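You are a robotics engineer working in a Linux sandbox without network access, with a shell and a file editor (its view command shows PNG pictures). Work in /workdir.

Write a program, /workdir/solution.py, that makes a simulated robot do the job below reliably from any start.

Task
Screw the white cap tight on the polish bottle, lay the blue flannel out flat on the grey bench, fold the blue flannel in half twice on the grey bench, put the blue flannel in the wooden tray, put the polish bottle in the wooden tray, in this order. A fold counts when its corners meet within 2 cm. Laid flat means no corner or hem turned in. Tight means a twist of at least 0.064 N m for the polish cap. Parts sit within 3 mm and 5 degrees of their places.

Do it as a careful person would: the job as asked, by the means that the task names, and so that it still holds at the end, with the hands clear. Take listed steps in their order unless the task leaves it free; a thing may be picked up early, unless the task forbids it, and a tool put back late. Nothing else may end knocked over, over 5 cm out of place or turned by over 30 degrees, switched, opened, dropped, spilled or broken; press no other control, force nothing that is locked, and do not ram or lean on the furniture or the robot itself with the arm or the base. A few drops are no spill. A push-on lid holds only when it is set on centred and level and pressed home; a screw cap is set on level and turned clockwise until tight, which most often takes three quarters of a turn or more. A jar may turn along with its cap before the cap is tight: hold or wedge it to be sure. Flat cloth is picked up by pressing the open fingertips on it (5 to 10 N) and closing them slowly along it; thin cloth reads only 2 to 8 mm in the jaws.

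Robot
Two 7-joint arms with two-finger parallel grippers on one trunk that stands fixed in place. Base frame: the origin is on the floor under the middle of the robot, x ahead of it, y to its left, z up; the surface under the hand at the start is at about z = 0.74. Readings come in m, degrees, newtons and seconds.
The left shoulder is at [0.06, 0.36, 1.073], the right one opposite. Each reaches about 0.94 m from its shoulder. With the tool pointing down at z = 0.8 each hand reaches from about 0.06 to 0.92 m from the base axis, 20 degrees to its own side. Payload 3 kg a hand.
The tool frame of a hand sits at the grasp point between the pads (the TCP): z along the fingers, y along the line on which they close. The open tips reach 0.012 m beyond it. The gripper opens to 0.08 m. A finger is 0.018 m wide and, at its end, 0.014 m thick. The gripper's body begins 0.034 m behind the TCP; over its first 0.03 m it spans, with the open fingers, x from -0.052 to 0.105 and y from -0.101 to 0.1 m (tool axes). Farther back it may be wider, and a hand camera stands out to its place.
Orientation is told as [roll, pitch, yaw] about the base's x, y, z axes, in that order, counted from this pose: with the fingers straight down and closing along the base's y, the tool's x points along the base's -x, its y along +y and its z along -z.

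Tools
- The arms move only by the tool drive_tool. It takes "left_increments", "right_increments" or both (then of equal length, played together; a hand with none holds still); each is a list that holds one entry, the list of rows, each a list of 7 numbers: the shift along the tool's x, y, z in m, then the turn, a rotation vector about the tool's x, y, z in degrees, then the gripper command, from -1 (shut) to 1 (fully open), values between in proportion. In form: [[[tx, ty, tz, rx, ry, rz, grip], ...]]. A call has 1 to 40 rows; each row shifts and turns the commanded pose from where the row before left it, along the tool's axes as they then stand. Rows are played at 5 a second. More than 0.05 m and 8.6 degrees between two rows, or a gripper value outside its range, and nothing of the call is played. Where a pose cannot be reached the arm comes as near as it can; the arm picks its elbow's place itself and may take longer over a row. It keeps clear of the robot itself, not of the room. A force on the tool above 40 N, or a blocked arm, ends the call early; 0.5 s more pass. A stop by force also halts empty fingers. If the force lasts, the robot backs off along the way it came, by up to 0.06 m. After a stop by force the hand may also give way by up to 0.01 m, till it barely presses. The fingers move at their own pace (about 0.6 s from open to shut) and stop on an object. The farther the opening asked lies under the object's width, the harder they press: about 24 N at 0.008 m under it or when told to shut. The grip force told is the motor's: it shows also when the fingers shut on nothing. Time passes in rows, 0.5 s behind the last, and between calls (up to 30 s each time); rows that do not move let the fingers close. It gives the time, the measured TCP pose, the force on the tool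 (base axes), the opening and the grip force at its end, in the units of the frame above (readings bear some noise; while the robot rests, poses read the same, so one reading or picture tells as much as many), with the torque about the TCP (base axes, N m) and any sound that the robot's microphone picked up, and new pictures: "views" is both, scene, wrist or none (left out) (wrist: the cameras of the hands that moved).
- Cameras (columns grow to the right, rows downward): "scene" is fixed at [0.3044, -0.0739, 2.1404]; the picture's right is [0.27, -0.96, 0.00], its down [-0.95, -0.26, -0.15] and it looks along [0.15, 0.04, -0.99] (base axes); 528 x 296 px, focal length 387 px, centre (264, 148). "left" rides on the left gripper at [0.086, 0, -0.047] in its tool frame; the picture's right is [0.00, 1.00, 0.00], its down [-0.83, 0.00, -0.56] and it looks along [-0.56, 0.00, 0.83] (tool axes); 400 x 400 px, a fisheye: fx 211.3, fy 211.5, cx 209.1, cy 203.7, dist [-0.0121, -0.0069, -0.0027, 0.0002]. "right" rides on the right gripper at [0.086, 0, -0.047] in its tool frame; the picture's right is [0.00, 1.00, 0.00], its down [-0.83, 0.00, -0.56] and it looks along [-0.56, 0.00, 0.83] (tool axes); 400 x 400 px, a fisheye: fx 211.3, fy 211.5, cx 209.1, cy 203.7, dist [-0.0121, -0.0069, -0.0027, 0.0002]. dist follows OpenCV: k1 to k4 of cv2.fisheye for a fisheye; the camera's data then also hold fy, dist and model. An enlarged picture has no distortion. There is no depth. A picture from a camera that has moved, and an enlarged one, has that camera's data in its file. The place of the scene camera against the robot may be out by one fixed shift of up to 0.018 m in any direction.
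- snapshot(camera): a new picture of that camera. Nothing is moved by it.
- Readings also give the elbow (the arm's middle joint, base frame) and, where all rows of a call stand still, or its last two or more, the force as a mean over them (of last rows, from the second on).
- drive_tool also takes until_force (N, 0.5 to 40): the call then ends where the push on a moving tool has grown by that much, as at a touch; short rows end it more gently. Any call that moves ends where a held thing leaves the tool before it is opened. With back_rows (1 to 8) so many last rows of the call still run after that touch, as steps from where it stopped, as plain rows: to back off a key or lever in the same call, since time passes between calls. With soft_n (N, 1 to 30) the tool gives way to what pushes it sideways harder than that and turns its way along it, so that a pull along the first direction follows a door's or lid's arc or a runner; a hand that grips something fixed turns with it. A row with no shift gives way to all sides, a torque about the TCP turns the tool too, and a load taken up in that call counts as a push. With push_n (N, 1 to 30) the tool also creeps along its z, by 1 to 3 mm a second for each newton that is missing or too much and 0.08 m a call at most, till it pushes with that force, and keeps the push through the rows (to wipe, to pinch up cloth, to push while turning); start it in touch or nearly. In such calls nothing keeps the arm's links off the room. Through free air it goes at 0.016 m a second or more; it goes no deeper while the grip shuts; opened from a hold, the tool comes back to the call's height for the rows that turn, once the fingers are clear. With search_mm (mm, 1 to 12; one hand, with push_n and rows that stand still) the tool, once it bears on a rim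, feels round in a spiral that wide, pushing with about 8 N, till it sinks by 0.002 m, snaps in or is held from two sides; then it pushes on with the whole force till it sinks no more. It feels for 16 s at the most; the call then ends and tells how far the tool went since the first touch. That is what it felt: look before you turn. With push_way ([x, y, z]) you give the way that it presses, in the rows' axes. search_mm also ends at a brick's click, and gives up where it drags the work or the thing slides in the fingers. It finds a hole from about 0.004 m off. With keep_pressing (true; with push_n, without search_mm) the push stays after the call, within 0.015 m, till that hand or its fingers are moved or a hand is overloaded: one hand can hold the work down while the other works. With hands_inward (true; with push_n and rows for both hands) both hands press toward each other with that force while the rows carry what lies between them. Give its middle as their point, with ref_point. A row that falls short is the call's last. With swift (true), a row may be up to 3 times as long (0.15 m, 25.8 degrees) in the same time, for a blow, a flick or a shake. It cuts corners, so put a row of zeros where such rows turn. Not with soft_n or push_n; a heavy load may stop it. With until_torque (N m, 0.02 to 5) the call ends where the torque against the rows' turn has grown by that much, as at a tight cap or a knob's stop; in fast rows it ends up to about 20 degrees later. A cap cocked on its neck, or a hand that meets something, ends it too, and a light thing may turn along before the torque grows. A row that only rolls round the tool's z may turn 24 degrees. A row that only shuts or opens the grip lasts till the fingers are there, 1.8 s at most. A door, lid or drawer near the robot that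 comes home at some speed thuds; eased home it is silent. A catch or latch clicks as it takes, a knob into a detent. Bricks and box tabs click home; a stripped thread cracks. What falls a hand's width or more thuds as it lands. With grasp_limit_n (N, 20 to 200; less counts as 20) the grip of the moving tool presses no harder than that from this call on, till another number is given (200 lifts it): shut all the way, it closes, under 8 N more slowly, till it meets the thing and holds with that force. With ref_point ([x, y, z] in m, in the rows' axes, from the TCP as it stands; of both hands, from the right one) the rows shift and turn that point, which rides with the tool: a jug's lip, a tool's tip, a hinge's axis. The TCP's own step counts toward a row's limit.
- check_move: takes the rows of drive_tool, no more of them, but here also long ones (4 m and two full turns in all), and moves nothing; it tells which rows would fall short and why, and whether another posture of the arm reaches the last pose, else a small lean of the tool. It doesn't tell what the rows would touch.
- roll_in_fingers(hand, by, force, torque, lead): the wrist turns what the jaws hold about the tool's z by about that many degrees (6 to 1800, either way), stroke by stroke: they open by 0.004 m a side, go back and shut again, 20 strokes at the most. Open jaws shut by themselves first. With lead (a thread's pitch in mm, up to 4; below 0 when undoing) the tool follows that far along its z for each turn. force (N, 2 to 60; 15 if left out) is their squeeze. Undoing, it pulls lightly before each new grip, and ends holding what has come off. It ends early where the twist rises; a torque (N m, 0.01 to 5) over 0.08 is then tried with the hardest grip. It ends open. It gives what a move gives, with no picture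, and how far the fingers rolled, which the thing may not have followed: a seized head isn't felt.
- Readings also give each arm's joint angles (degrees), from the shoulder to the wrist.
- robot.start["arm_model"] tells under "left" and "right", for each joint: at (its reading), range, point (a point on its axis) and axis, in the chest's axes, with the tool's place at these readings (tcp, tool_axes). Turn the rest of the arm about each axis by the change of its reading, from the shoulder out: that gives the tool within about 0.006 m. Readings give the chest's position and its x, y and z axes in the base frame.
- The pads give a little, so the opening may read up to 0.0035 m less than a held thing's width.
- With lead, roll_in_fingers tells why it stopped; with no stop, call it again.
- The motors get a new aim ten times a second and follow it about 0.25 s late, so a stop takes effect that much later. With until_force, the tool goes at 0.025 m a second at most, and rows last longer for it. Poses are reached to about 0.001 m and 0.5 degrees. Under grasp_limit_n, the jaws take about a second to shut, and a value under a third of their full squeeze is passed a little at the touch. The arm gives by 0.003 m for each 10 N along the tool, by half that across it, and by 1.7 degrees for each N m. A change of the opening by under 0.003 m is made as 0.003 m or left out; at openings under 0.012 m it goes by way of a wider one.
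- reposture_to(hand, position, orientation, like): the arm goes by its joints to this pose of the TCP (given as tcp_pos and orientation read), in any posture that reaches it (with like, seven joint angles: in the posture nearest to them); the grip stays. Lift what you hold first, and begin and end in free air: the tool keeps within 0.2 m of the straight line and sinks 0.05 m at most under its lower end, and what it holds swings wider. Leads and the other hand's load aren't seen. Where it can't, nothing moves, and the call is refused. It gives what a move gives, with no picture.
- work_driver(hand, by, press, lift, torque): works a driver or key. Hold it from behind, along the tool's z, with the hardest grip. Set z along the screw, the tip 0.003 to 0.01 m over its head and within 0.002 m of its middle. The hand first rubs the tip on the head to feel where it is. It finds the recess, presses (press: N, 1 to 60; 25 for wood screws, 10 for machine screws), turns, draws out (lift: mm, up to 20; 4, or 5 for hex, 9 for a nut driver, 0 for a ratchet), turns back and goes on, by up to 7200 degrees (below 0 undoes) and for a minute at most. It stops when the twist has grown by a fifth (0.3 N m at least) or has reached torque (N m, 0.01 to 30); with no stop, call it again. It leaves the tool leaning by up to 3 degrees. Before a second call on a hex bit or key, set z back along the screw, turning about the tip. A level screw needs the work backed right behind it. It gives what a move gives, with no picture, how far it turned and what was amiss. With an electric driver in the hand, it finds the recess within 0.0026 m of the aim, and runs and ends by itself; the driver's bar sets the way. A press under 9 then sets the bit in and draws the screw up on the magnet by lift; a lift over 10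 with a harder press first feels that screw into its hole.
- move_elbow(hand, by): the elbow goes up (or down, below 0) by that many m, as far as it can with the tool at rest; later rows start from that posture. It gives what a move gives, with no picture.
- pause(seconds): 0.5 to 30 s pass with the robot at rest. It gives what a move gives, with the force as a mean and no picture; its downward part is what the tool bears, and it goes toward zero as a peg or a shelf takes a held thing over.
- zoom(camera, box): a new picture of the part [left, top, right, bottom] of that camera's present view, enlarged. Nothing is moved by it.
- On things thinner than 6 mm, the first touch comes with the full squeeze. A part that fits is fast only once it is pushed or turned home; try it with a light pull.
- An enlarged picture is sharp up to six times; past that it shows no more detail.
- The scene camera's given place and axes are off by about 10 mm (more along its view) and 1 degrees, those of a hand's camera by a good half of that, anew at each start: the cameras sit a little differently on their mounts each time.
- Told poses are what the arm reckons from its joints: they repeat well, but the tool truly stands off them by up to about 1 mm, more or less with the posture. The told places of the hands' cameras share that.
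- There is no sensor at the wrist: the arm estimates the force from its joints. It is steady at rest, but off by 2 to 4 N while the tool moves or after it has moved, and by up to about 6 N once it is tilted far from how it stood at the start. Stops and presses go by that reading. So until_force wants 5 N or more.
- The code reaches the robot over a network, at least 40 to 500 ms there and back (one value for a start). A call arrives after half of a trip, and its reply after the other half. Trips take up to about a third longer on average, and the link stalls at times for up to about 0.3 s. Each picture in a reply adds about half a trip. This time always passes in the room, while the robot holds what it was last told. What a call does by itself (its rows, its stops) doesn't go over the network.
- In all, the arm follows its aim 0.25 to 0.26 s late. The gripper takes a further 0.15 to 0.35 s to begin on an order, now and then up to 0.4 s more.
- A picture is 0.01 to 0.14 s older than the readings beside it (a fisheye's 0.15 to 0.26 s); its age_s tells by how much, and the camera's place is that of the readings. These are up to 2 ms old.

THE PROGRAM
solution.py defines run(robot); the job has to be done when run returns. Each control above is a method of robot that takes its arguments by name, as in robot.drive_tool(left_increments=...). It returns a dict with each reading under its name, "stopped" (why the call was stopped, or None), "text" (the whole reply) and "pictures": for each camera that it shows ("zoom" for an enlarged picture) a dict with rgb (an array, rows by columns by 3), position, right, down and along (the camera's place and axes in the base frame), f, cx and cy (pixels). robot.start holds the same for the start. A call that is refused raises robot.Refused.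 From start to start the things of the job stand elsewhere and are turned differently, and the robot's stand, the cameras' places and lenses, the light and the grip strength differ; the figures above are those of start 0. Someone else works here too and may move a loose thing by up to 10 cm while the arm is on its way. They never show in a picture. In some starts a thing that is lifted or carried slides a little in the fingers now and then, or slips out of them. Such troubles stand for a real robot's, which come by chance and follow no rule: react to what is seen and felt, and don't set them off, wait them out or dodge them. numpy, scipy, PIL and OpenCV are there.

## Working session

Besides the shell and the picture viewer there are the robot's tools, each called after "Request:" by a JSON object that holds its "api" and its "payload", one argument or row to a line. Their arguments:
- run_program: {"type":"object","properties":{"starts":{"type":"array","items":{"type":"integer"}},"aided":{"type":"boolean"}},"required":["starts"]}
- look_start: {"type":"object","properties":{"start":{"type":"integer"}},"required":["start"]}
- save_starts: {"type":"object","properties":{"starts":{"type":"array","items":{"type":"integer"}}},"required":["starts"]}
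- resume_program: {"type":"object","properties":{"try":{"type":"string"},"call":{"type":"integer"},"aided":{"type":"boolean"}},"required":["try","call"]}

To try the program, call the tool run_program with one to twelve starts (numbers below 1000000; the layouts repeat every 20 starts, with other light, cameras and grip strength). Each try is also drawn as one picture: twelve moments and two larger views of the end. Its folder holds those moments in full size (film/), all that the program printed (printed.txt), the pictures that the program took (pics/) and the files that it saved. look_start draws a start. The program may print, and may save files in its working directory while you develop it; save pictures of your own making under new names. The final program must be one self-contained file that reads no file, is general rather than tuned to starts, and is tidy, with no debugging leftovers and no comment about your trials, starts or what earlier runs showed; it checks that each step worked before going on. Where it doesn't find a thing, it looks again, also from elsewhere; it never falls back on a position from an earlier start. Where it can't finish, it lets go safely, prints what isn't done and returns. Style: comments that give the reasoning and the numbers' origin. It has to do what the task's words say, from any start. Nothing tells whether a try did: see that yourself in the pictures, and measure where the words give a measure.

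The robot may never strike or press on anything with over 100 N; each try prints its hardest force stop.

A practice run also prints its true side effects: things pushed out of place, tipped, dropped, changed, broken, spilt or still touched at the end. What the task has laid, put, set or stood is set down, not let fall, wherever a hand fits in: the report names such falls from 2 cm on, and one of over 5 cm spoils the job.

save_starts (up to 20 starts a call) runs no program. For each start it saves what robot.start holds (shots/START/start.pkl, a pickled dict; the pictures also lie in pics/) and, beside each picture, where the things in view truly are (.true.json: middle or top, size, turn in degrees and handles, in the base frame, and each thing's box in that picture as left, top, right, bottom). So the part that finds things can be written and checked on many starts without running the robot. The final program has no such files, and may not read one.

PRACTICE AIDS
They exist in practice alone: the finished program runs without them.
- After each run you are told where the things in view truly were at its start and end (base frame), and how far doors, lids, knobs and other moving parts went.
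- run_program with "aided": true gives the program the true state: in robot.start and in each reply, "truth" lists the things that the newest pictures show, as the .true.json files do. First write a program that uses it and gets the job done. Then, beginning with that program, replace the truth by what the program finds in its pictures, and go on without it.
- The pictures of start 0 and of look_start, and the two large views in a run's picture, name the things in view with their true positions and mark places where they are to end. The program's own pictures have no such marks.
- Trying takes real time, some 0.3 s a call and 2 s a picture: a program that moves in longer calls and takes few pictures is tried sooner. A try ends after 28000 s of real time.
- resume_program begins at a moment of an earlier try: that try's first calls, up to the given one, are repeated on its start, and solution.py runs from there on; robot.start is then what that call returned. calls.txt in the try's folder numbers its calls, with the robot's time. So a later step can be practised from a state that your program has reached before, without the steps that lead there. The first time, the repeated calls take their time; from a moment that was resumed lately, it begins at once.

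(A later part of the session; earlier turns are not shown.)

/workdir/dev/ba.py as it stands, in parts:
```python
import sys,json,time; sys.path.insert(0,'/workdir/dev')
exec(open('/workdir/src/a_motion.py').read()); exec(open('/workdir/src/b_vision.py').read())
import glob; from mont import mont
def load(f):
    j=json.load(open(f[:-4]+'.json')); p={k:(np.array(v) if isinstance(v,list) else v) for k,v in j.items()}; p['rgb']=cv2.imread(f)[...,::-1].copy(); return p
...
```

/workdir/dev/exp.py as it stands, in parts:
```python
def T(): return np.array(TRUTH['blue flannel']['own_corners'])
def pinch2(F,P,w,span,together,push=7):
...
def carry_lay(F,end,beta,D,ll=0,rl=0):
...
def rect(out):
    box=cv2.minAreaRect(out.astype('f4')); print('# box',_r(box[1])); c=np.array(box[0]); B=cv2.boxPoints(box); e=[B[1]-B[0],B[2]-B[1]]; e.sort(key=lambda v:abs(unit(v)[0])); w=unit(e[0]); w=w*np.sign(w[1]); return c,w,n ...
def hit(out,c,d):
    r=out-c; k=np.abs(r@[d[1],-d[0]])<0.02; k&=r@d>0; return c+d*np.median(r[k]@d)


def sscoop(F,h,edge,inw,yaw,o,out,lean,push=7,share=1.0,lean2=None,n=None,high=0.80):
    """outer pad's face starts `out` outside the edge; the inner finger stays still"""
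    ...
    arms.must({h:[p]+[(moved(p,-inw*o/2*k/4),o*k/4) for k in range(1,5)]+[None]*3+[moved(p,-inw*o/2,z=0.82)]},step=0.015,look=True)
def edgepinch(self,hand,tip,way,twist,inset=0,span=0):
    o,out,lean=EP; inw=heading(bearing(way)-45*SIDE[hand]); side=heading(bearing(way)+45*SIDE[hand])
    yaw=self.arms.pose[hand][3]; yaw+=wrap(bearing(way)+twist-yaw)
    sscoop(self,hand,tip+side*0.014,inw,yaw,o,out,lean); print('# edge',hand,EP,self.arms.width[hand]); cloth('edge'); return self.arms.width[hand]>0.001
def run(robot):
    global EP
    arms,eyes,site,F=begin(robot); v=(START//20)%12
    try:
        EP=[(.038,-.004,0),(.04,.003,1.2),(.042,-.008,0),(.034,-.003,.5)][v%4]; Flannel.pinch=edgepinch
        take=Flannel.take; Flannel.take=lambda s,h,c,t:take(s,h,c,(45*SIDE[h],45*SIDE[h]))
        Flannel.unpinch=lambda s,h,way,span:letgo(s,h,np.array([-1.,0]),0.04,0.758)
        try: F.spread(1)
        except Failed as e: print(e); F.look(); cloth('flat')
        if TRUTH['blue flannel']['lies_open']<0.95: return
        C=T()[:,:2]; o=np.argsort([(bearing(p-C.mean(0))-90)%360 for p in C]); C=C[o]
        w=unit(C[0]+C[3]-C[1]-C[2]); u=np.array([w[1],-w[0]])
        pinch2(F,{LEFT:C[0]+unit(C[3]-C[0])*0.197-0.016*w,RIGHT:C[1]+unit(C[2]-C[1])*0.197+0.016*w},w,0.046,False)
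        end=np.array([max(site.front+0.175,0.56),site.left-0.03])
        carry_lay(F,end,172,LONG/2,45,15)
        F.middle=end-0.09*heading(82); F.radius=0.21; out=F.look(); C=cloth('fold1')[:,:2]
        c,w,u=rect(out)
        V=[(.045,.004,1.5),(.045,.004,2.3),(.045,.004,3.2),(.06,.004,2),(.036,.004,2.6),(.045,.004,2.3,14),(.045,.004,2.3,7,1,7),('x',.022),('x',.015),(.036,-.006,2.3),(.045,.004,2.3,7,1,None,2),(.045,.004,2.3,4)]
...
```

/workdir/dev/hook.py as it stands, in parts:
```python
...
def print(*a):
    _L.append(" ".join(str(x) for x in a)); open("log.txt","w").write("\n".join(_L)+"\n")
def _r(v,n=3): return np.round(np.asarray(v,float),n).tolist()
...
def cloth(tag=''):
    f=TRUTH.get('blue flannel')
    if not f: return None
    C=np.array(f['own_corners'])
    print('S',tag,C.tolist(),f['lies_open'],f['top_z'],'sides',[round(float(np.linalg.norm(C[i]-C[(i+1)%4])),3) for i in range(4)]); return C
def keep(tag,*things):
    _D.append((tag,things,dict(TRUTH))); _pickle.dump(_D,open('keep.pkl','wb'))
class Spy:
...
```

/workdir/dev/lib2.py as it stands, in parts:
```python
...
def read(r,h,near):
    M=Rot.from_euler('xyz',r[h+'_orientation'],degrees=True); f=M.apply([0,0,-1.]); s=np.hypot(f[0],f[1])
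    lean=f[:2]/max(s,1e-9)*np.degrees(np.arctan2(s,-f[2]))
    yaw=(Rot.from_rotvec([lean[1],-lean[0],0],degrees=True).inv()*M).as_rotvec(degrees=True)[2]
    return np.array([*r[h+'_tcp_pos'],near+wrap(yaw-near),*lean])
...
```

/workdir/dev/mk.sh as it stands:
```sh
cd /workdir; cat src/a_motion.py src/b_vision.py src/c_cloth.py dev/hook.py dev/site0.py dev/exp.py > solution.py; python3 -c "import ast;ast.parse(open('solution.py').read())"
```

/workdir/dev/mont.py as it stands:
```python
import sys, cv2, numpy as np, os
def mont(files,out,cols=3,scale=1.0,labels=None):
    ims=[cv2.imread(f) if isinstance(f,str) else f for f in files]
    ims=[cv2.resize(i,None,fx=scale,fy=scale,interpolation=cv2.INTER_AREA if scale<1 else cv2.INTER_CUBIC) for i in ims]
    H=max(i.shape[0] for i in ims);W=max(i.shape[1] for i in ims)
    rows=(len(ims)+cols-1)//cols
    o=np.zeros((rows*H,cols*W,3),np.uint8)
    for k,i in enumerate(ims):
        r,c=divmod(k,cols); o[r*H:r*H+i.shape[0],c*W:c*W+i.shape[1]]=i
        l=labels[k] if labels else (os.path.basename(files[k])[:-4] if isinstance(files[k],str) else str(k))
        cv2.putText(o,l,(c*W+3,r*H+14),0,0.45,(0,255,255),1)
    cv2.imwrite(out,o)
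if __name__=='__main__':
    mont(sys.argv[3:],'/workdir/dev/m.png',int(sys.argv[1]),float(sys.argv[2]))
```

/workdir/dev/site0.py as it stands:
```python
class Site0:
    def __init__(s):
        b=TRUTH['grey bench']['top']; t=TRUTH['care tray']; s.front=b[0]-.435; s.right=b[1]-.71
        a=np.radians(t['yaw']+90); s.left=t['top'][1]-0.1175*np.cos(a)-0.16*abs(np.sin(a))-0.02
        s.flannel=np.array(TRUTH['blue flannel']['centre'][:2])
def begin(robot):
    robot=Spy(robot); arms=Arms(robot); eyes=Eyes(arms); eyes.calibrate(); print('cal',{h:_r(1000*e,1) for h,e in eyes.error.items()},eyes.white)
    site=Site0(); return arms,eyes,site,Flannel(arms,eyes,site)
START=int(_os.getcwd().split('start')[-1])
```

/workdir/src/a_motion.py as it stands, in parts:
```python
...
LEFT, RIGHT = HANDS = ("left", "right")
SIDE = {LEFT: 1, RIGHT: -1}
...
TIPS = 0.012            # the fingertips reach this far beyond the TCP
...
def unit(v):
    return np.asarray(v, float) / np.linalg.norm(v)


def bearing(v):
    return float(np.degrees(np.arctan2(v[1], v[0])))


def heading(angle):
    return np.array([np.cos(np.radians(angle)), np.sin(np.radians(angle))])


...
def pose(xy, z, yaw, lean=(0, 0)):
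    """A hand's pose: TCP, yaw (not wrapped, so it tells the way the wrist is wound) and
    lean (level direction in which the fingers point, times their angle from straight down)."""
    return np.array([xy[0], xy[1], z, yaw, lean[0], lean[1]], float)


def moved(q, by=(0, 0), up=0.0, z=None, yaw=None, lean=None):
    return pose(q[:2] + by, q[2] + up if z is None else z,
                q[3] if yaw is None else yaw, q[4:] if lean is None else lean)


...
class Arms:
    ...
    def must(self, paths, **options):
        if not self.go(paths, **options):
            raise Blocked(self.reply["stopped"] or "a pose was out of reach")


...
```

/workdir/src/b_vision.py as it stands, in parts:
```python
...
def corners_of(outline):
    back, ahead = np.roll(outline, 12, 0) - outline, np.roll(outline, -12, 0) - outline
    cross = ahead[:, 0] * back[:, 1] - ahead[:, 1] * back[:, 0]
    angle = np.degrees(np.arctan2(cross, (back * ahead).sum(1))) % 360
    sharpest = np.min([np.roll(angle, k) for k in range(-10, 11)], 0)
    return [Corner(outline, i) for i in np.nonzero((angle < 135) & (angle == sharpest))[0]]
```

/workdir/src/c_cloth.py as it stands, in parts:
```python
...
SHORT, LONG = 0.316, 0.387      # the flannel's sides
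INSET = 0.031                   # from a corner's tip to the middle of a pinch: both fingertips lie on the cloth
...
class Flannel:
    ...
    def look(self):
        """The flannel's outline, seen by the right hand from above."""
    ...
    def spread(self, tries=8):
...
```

View /workdir/dev/m.png

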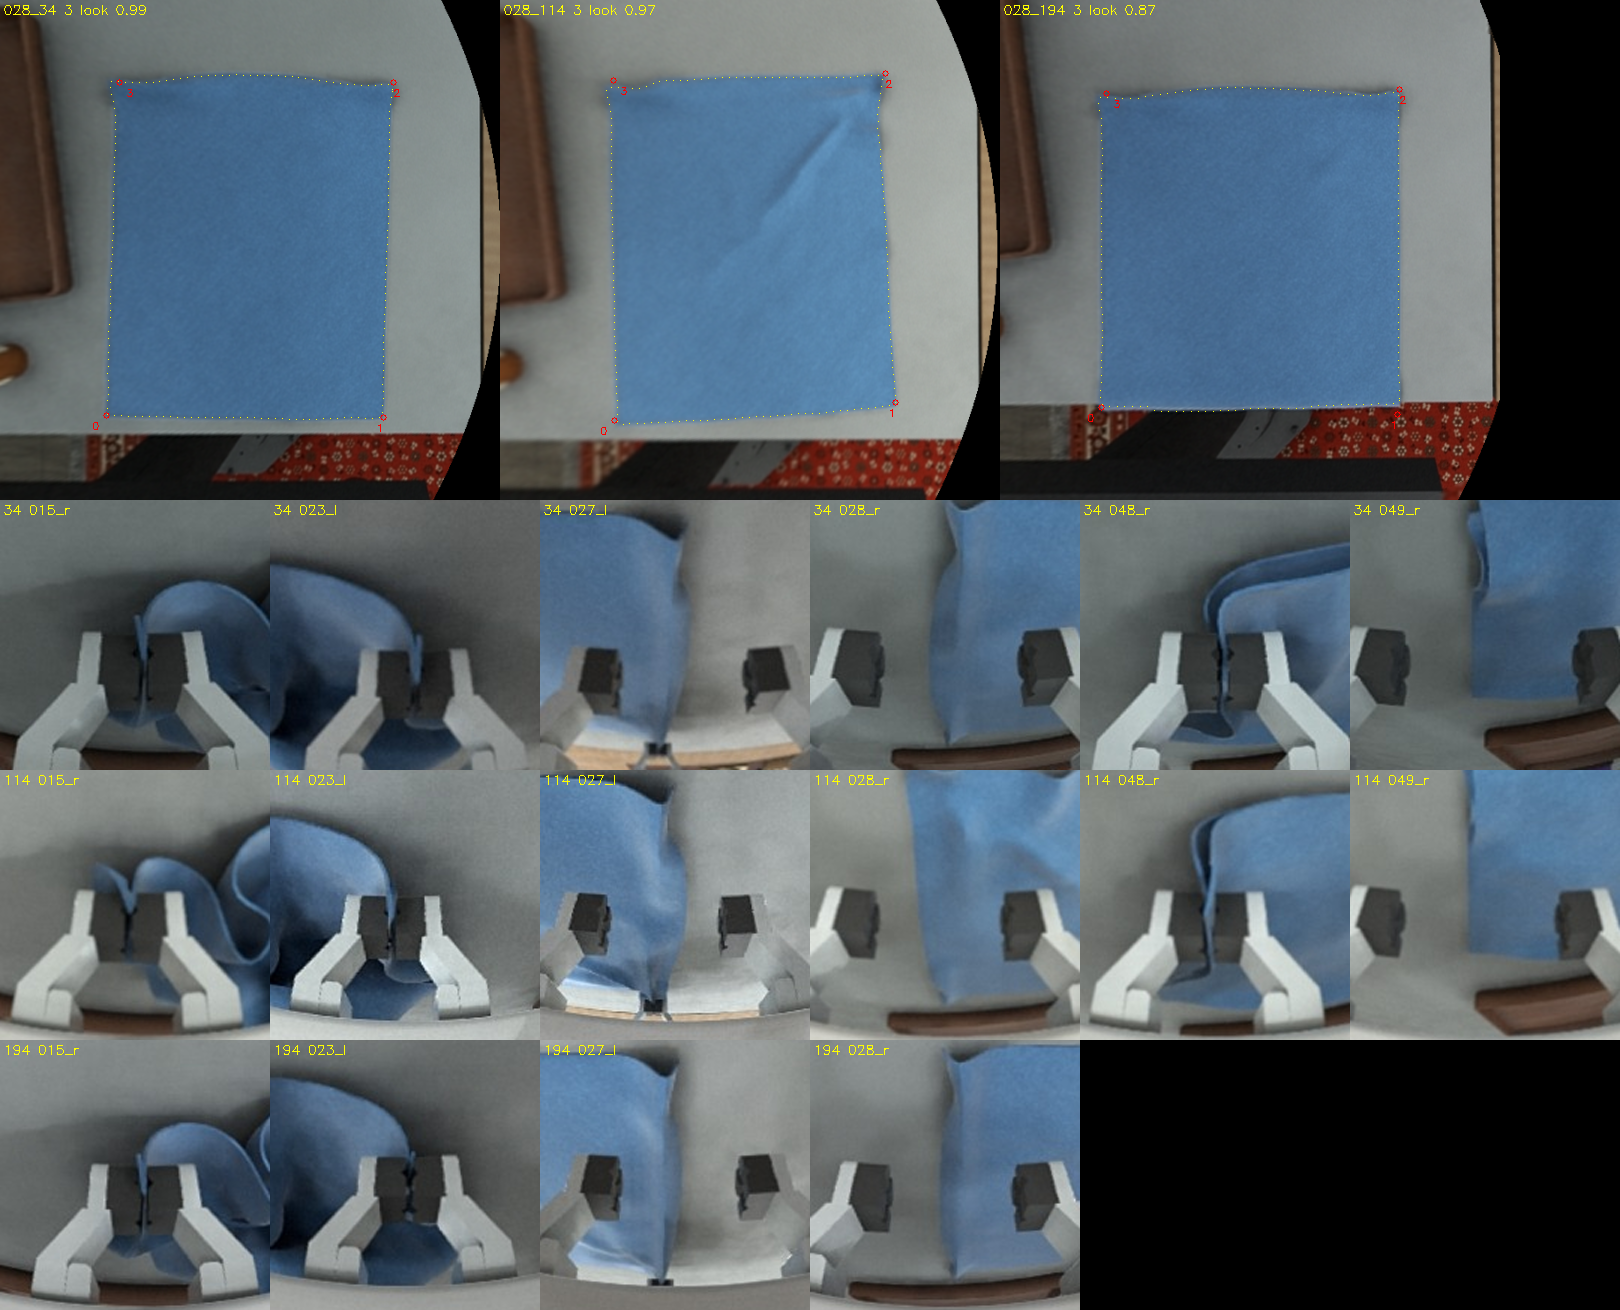

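```bash
cd /workdir; cat > dev/lay.py <<'E'
import json,glob,numpy as np
def truth(s):
    T={}
    for f in sorted(glob.glob(f'/workdir/shots/{s}/pics/*.true.json')):
        t=json.load(open(f)); t=t if isinstance(t,list) else t['things']
        for x in t: T.setdefault(x['name'],x)
    return T
if __name__=='__main__':
  for s in range(20):
    T=truth(s); b=T['grey bench']['top']; t=T['care tray']; a=np.radians(t['yaw']+90); u=np.array([np.cos(a),np.sin(a)]); w=np.array([-u[1],u[0]]); c=np.array(t['top'][:2])
    nr=c-.16*u-.1175*w; fr=c+.16*u-.1175*w
    g=lambda n:np.round(T[n]['centre'][:2],2).tolist() if n in T else None
    print('%2d front %.2f right %.2f | tray c %s yaw %+3.0f nr %s fr %s | room %.2f | cloth %s bottle %s cap %s'%(s,b[0]-.435,b[1]-.71,np.round(c,2).tolist(),t['yaw']+90,np.round(nr,2).tolist(),np.round(fr,2).tolist(),min(nr[1],fr[1])-(b[1]-.71),g('blue flannel'),g('polish bottle'),g('polish cap')))
E
python3 dev/lay.py; python3 - <<'E'
import sys; sys.path.insert(0,'/workdir/dev')
from mont import mont
import glob,cv2
ims=[cv2.imread(glob.glob(f'/workdir/shots/{s}/pics/*scene.png')[0]) for s in range(20)]
mont([i[:,60:470] for i in ims],'/workdir/dev/m.png',4,1,[str(s) for s in range(20)])
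E
```

```text
 0 front 0.31 right -0.59 | tray c [0.64, -0.01] yaw -12 nr [0.46, -0.1] fr [0.77, -0.16] | room 0.43 | cloth [0.52, -0.34] bottle [0.39, -0.17] cap [0.39, -0.02]
 1 front 0.31 right -0.59 | tray c [0.62, 0.02] yaw  +2 nr [0.46, -0.1] fr [0.78, -0.09] | room 0.49 | cloth [0.58, -0.37] bottle [0.41, 0.14] cap [0.32, -0.17]
 2 front 0.36 right -0.54 | tray c [0.75, 0.08] yaw  -1 nr [0.59, -0.03] fr [0.91, -0.04] | room 0.50 | cloth [0.63, -0.33] bottle [0.52, -0.02] cap [0.5, 0.06]
 3 front 0.41 right -0.49 | tray c [0.71, 0.1] yaw  +3 nr [0.56, -0.02] fr [0.88, -0.0] | room 0.47 | cloth [0.63, -0.26] bottle [0.44, 0.3] cap [0.46, -0.03]
 4 front 0.31 right -0.59 | tray c [0.62, -0.02] yaw  +3 nr [0.46, -0.14] fr [0.78, -0.13] | room 0.45 | cloth [0.53, -0.34] bottle [0.37, -0.09] cap [0.37, -0.02]
 5 front 0.26 right -0.44 | tray c [0.63, 0.15] yaw  +0 nr [0.47, 0.04] fr [0.79, 0.04] | room 0.48 | cloth [0.51, -0.22] bottle [0.4, 0.24] cap [0.41, 0.01]
 6 front 0.26 right -0.64 | tray c [0.51, -0.06] yaw  +6 nr [0.36, -0.2] fr [0.68, -0.16] | room 0.45 | cloth [0.45, -0.41] bottle [0.39, -0.25] cap [0.3, 0.14]
 7 front 0.31 right -0.59 | tray c [0.72, 0.01] yaw +11 nr [0.58, -0.13] fr [0.9, -0.07] | room 0.46 | cloth [0.6, -0.4] bottle [0.48, -0.01] cap [0.36, 0.11]
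 8 front 0.26 right -0.34 | tray c [0.62, 0.26] yaw  +2 nr [0.46, 0.14] fr [0.78, 0.15] | room 0.48 | cloth [0.47, -0.08] bottle [0.4, 0.23] cap [0.44, 0.05]
 9 front 0.36 right -0.54 | tray c [0.72, 0.03] yaw  -2 nr [0.56, -0.08] fr [0.88, -0.09] | room 0.45 | cloth [0.57, -0.32] bottle [0.49, 0.13] cap [0.48, 0.04]
10 front 0.26 right -0.64 | tray c [0.54, -0.04] yaw  -3 nr [0.38, -0.15] fr [0.7, -0.17] | room 0.48 | cloth [0.53, -0.47] bottle [0.32, 0.03] cap [0.32, -0.07]
11 front 0.41 right -0.49 | tray c [0.77, 0.11] yaw +11 nr [0.63, -0.04] fr [0.95, 0.02] | room 0.45 | cloth [0.63, -0.28] bottle [0.55, -0.06] cap [0.5, 0.18]
12 front 0.41 right -0.59 | tray c [0.75, 0.01] yaw  +5 nr [0.6, -0.12] fr [0.92, -0.09] | room 0.47 | cloth [0.68, -0.38] bottle [0.5, 0.05] cap [0.53, -0.1]
13 front 0.41 right -0.49 | tray c [0.72, 0.08] yaw  +5 nr [0.57, -0.05] fr [0.89, -0.02] | room 0.44 | cloth [0.61, -0.26] bottle [0.46, 0.25] cap [0.44, -0.03]
14 front 0.26 right -0.54 | tray c [0.56, 0.05] yaw  +8 nr [0.42, -0.09] fr [0.73, -0.04] | room 0.45 | cloth [0.54, -0.29] bottle [0.34, -0.01] cap [0.35, 0.17]
15 front 0.26 right -0.44 | tray c [0.61, 0.14] yaw  -7 nr [0.44, 0.04] fr [0.75, -0.0] | room 0.44 | cloth [0.48, -0.21] bottle [0.3, -0.01] cap [0.37, 0.25]
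16 front 0.41 right -0.69 | tray c [0.7, -0.09] yaw  -2 nr [0.54, -0.2] fr [0.86, -0.22] | room 0.48 | cloth [0.71, -0.46] bottle [0.49, 0.03] cap [0.46, -0.16]
17 front 0.26 right -0.64 | tray c [0.63, -0.03] yaw  -1 nr [0.47, -0.14] fr [0.79, -0.15] | room 0.50 | cloth [0.5, -0.39] bottle [0.34, 0.04] cap [0.37, -0.28]
18 front 0.36 right -0.54 | tray c [0.73, 0.03] yaw  -1 nr [0.57, -0.08] fr [0.89, -0.09] | room 0.46 | cloth [0.66, -0.28] bottle [0.49, 0.03] cap [0.47, 0.16]
19 front 0.36 right -0.59 | tray c [0.62, -0.02] yaw  -1 nr [0.46, -0.13] fr [0.78, -0.14] | room 0.45 | cloth [0.68, -0.34] bottle [0.44, -0.21] cap [0.43, 0.15]
```

View /workdir/dev/m.png

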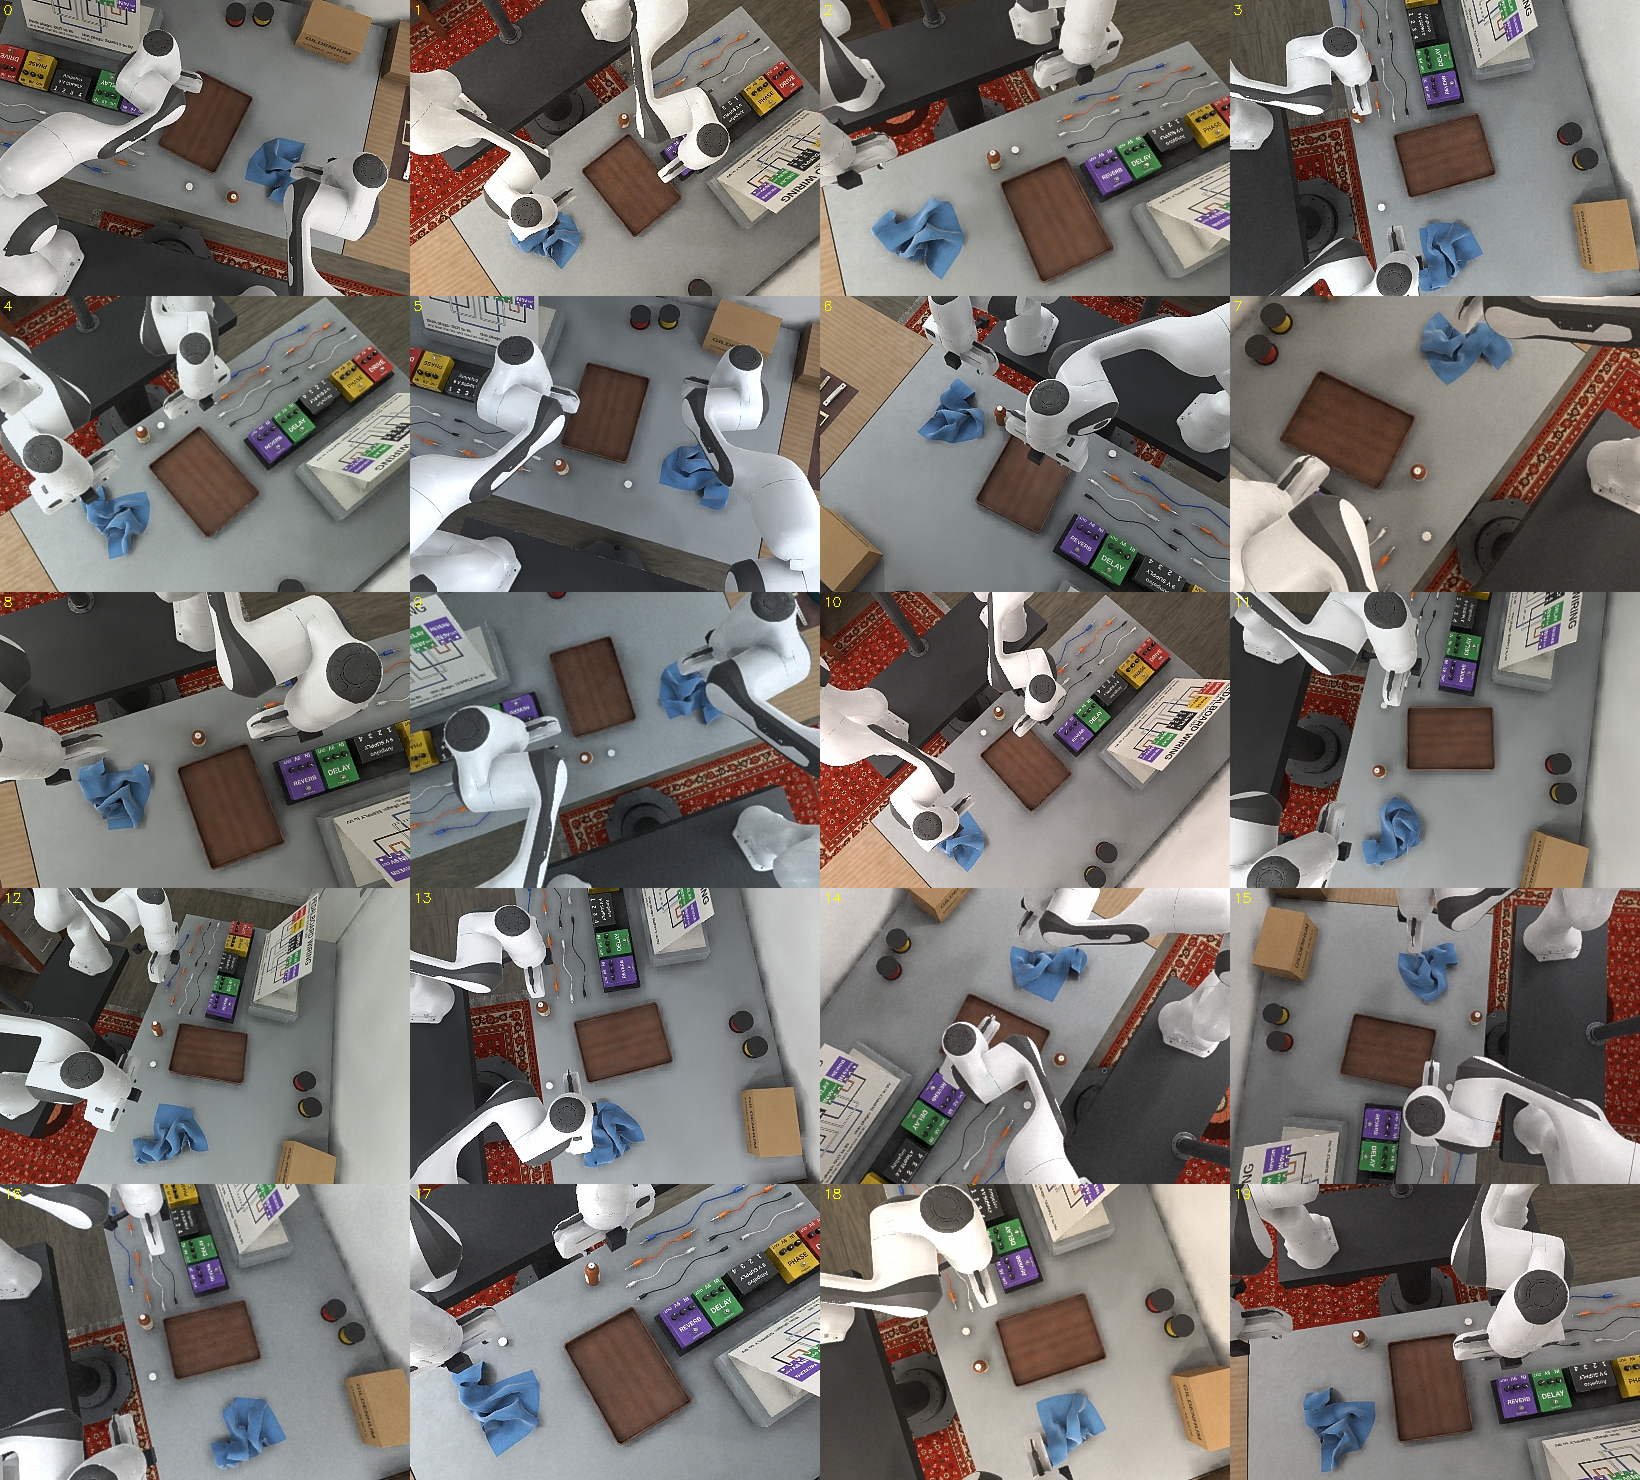

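```bash
cd /workdir; cat > dev/acc.py <<'E'
import pickle,glob,sys,numpy as np,re
exec(open('/workdir/src/a_motion.py').read()); exec(open('/workdir/src/b_vision.py').read())
for f in sorted(glob.glob('/workdir/runs/027*/keep.pkl')+glob.glob('/workdir/runs/023*/keep.pkl')):
    cal=[l for l in open(f.replace('keep.pkl','log.txt')) if l.startswith('cal')][0]
    for tag,th,T in pickle.load(open(f,'rb')):
        if tag=='look' and T['blue flannel']['lies_open']>0.96:
            C=np.array(T['blue flannel']['own_corners'])[:,:2]; cs=corners_of(th[2])
            print(f.split('/')[-2],[np.round(1000*(min(cs,key=lambda c:np.linalg.norm(c.tip-p)).tip-p)).astype(int).tolist() for p in C],re.search(r"'right': (\[.*?\])",cal)[1]); break
E
python3 dev/acc.py; cat dev/ba.py
```

```text
023_start109 [[3, -2], [3, 2], [-2, 2], [-2, -1]] [3.2, 1.2, -5.9, -2.8]
023_start14 [[0, 2], [-1, 4], [-4, 2], [-2, -2]] [5.2, -4.8, -2.7, 6.9]
023_start29 [[4, -6], [0, -2], [-4, -4], [-3, -5]] [-0.8, -0.7, -0.3, 5.1]
023_start54 [[-3, 2], [-3, 4], [-5, 3], [-5, 1]] [-6.9, -1.4, -4.6, -6.5]
023_start69 [[-10, -2], [-9, -1], [-11, 3], [-12, 0]] [-0.4, 3.2, -7.7, -2.2]
023_start94 [[-2, -5], [-3, -1], [-6, 0], [-8, -4]] [1.5, -0.7, 5.2, 6.7]
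027_start114 [[-2, -7], [-4, -4], [-4, -2], [-7, -6]] [-3.5, 1.9, -0.3, -3.7]
027_start134 [[-2, -5], [-3, -1], [-5, 1], [-8, 13]] [-5.1, 3.5, 2.3, 1.1]
027_start14 [[1, 3], [-2, 3], [-4, 2], [-3, -3]] [5.2, -4.8, -2.7, 7.9]
027_start154 [[1, -3], [0, 0], [-4, -1], [-4, -4]] [1.9, -3.3, -2.5, 8.2]
027_start174 [[2, -6], [0, -3], [-2, -3], [-2, -6]] [-2.3, -0.8, 3.9, 3.8]
027_start194 [[-1, -5], [-1, -3], [-2, -2], [-3, 13]] [0.4, -1.6, -0.4, -0.2]
027_start214 [[3, -3], [0, 3], [-5, 1], [-4, -3]] [-0.3, 4.5, -8.5, -3.4]
027_start234 [[-1, 4], [0, 6], [-3, 8], [-4, 3]] [3.3, 2.2, -7.9, 1.5]
027_start34 [[1, -1], [0, -1], [-2, 2], [-3, -3]] [-6.8, -2.3, 7.7, 1.9]
027_start54 [[-2, 1], [-3, 4], [-5, 4], [-6, 1]] [-6.8, -1.4, -4.6, -6.6]
027_start74 [[3, -4], [0, -1], [-2, 1], [-2, -6]] [-3.7, -2.1, 4.5, -4.3]
027_start94 [[-3, -4], [-4, -1], [-6, 0], [-8, -4]] [1.2, -0.8, 5.3, 6.4]
import sys,json,time; sys.path.insert(0,'/workdir/dev')
exec(open('/workdir/src/a_motion.py').read()); exec(open('/workdir/src/b_vision.py').read())
import glob; from mont import mont
def load(f):
    j=json.load(open(f[:-4]+'.json')); p={k:(np.array(v) if isinstance(v,list) else v) for k,v in j.items()}; p['rgb']=cv2.imread(f)[...,::-1].copy(); return p
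def cam(p,e):
    A=np.c_[p['right'],p['down'],p['along']]; B=A@Rotation.from_rotvec(e[3:6]).as_matrix()
    return dict(p,position=p['position']+A@e[:3],right=B[:,0],down=B[:,1],along=B[:,2],f=p['f']*(1+e[6]),fy=p['fy']*(1+e[6]),cx=p['cx']+e[7],cy=p['cy']+e[8])
def rays(p,px):
    d=(px-[p['cx'],p['cy']])/[p['f'],p['fy']]; r=np.linalg.norm(d,axis=-1,keepdims=True)+1e-12; a=r.copy()
    for _ in range(4): a=r/np.polyval([*p['dist'][::-1],1],a*a)
    v=np.concatenate([d/r*np.sin(a),np.cos(a)],-1); return v@np.array([p['right'],p['down'],p['along']])
def matches(P):
    sift=cv2.SIFT_create(contrastThreshold=0.015); F=[]
    for p in P:
        pl=Plan([p],p['position'][:2],0.42,grain=0.0012)
        k,d=sift.detectAndCompute(cv2.cvtColor(pl.rgb.astype('u1'),cv2.COLOR_RGB2GRAY),cv2.erode(pl.seen.astype('u1'),disc(15)))
        xy=pl.place(np.array([q.pt for q in k])); F.append((xy,d,project(p,np.c_[xy,np.full(len(xy),pl.z)])))
    M=[]
    for i in range(len(P)):
        for j in range(i):
            near=(np.linalg.norm(F[i][0][:,None]-F[j][0][None],axis=-1)<0.07).astype('u1')
            m=cv2.BFMatcher().knnMatch(F[i][1],F[j][1],2,near)
            g=[a[0] for a in m if len(a)==2 and a[0].distance<0.6*a[1].distance and a[0].distance<220]
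            if g: M.append((i,j,F[i][2][[a.queryIdx for a in g]],F[j][2][[a.trainIdx for a in g]]))
    return M
def fit(P,M,lens):
    def res(e):
        C=[cam(p,e) for p in P]; out=[]
        for i,j,a,b in M:
            ra,rb=rays(C[i],a),rays(C[j],b); t=unit(C[i]['position']-C[j]['position'])
            na,nb=np.cross(t,ra),np.cross(t,rb)
            out.append((na*rb).sum(1)/np.sqrt((na**2).sum(1)+(nb**2).sum(1))*211/0.4)
        return np.concatenate(out+[e/np.array([.006]*3+[.012]*3+[.03*lens+1e-6]+[4*lens+1e-6]*2)])
    r=least_squares(res,np.zeros(9),x_scale=np.array([.006]*3+[.012]*3+[.03,4,4])); r=least_squares(res,r.x,loss='cauchy',x_scale=np.array([.006]*3+[.012]*3+[.03,4,4]))
    sd=np.sqrt(np.diag(np.linalg.inv(r.jac.T@r.jac))); return r.x,sd,np.median(np.abs(r.fun))*0.4,r.cost
if __name__=='__main__':
  np.set_printoptions(precision=1,suppress=True,linewidth=200); S=np.array([1e3]*7+[1,1])
  for s,h in [(69,'right'),(29,'right'),(109,'right'),(69,'left'),(29,'left'),(109,'left')]:
    P=[load(f) for f in sorted(glob.glob(f'/workdir/runs/022_start{s}/pics/*{h}.png'))[:9]]; P=[p for p in P if p['position'][2]>0.98]
    t=time.time(); M=matches(P); print(s,h,len(P),sum(len(m[2]) for m in M),round(time.time()-t,1))
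    for lens in (0,1):
        e,sd,med,c=fit(P,M,lens); print('  ',e*S,sd*S,round(med,2),round(c))
```

```bash
cd /workdir; python3 - <<'E'
e=open('dev/exp.py').read()
e=e[:e.index('def edgepinch(')]+'''
def hit1(out,p,d,wide=0.008):
    r=out-p; k=(np.abs(r@[d[1],-d[0]])<wide)&(r@d>0); return p+d*np.median(r[k]@d)
def run(robot):
    arms,eyes,site,F=begin(robot); v=(START//20)%12
    try:
        pinch=Flannel.pinch; ins=[.031,.036,.042][v%3]
        def pinch_(s,h,tip,way,tw):
            r=pinch(s,h,tip,way,tw,ins if tw else INSET); arms.must({h:[None]},look=True); cloth('pinched'); return r
        Flannel.pinch=pinch_; un=Flannel.unpinch
        def un_(s,h,way,span):
            if h==LEFT: arms.must({h:[None]},look=True); cloth('before')
            un(s,h,way,span)
        Flannel.unpinch=un_
        try: F.spread(1)
        except Failed as e: print(e); F.look(); cloth('flat')
        if TRUTH['blue flannel']['lies_open']<0.95: return
        C=T()[:,:2]; o=np.argsort([(bearing(p-C.mean(0))-90)%360 for p in C]); C=C[o]
        w=unit(C[0]+C[3]-C[1]-C[2]); u=unit(C[2]-C[1])
        pinch2(F,{LEFT:C[0]+u*0.197-0.016*w,RIGHT:C[1]+u*0.197+0.016*w},np.array([-u[1],u[0]]),0.046,False)
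        end=np.array([max(site.front+0.175,0.52),site.left-0.03])
        carry_lay(F,end,176,LONG/2,45,15)
        F.middle=end-0.09*heading(86); F.radius=0.21; out=F.look(); C=cloth('fold1')[:,:2]
        c,w,u=rect(out); R=hit(out,c,-w); L=hit(out,c,w)
        o,zr,wipe=[(.045,.764,0),(.036,.764,0),(.045,.772,0),(.045,.762,1),(.036,.762,1),(.04,.78,0)][v//2]; print('# variant',o,zr,wipe)
        b=R+w*0.021; far=hit1(out,b,u); near=hit1(out,b,-u); pin={}; tgt={}
        pin[RIGHT]=sscoop(F,RIGHT,far,-u,bearing(w),o,0.005,1.8,high=0.85); cloth('scoop'); tgt[RIGHT]=near+(far-pin[RIGHT][:2])@u*u
        print('# right far',_r(far),'near',_r(near),'pin',_r(pin[RIGHT]),'tgt',_r(tgt[RIGHT]))
        arms.must({RIGHT:[moved(arms.pose[RIGHT],z=0.775,lean=w*28)]})
        b=L-w*0.018; far=hit1(out,b,u); near=hit1(out,b,-u)
        arms.must({LEFT:[pose(far+[-0.05,0.1],0.92,bearing(w)-180)]})
        pin[LEFT]=sscoop(F,LEFT,far,-u,bearing(w)-180,*((o,0.005,1.8) if v%2 else (0.042,-0.012,0))); cloth('scoop'); tgt[LEFT]=near+(far-pin[LEFT][:2])@u*u
        print('# left far',_r(far),'near',_r(near),'pin',_r(pin[LEFT]),'tgt',_r(tgt[LEFT]))
        P={h:arms.pose[h].copy() for h in HANDS}
        arms.must({h:[pose(P[h][:2]+(tgt[h]-P[h][:2])*s,z,P[h][3],-SIDE[h]*w*12) for s,z in [(.2,.805),(.4,.84),(.5,.845),(.6,.84),(.85,.80),(1,zr)]] for h in HANDS},step=0.02,look=True); cloth('down')
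        arms.must({h:[(moved(arms.pose[h],-u*0.03*k/4),0.06*k/4) for k in range(1,5)]+[None]*2 for h in HANDS},look=True); cloth('open')
        if wipe: arms.must({h:[moved(arms.pose[h],-u*0.05)] for h in HANDS},step=0.01,look=True); cloth('wiped')
        arms.must({h:[moved(arms.pose[h],z=0.86)] for h in HANDS})
        F.middle=c-u*0.07; F.radius=0.16; out=F.look(); C=cloth('fold2')
        if np.linalg.norm(C[:,None]-C[None],axis=-1).max()>0.08: return
        c,w,u=rect(out); o,lean=[(.035,7),(.045,6),(.055,5)][v%3]; print('# scoop',o,lean); H=RIGHT; e=1
        sscoop(F,H,hit(out,c,u),-u,bearing(w),o,0.005,lean,high=0.85); cloth('scoop')
        t=TRUTH['care tray']; a=heading(t['yaw']+90); near=np.array(t['top'][:2])-a*0.155; D=0.165-o*0.9
        s=near+a*0.02; top=0.745+TIPS+D+0.01; P=arms.pose[H]; yaw=bearing(a)+90
        arms.must({H:[moved(P,-u*0.06,z=0.85),moved(P,-u*0.10,z=top+0.04)]},step=0.025,look=True); cloth('hang')
        arms.must({H:[pose((s[0]+0.03,P[1]),top+0.05,yaw),pose(s+a*0.03,top+0.05,yaw)]+[pose(s+a*x,z,yaw) for x,z in [(0,top),(0.35*D,top-0.3*D),(0.8*D,top-0.72*D),(D+0.01,0.785),(D+0.02,0.77)]]},step=0.02,look=True); cloth('down')
        arms.must({H:[(moved(arms.pose[H],a*0.03*k/4),0.06*k/4) for k in range(1,5)]+[None]*2+[moved(arms.pose[H],a*0.03,z=0.88)]})
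        F.middle=near+a*0.1; out=F.look(); C=cloth('tray')
    except Failed as e: print('FAILED',e)
'''
open('dev/exp.py','w').write(e)
E
cat > dev/st.py <<'E'
# compact summary: corner offsets (mm) from their mean, and the largest distance
import sys,glob,re,numpy as np,ast
for f in sorted(glob.glob('/workdir/runs/'+sys.argv[1]+'/log.txt'),key=lambda f:int(f.split('start')[-1].split('/')[0])):
    print('==',f.split('/')[-2]); L=open(f).read().split('\n')
    for i,l in enumerate(L):
        m=re.match(r'S (\w+) (\[\[.*\]\]) (\S+) (\S+)',l)
        if m and re.match(sys.argv[2],m[1]):
            C=np.array(ast.literal_eval(m[2]))*1000; D=np.linalg.norm(C[:,None]-C[None],axis=-1); v=lambda d:'(%d,%d)'%tuple(np.round(d[:2]))
            if float(m[3])>0.7: s='sides %d %d %d %d'%(D[0,1],D[1,2],D[2,3],D[3,0])
            elif D.max()>250: s='0-3 %s 1-2 %s'%(v(C[0]-C[3]),v(C[1]-C[2]))
            else: s=' '.join(v(c-C[3]) for c in C[:3])+' at %s MAX %d'%(v(C[3]),D.max())
            print(' %-7s %s top%d z%s %s'%(m[1],m[3],1000*float(m[4])-740,','.join('%d'%z for z in C[:,2]-739.5),s),*re.findall(r' (w\d+\.\d)',L[i-1]))
        elif l.startswith(('FAILED',)) or (l.startswith('#') and len(sys.argv)>3 and re.search(sys.argv[3],l)): print(' ',l[:160])
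        elif 'out of reach,' in l or 'above 40' in l: print(' ',l[:70], l[l.find('(row'):][:90])
E
sh dev/mk.sh
```

```text
(no output)
```

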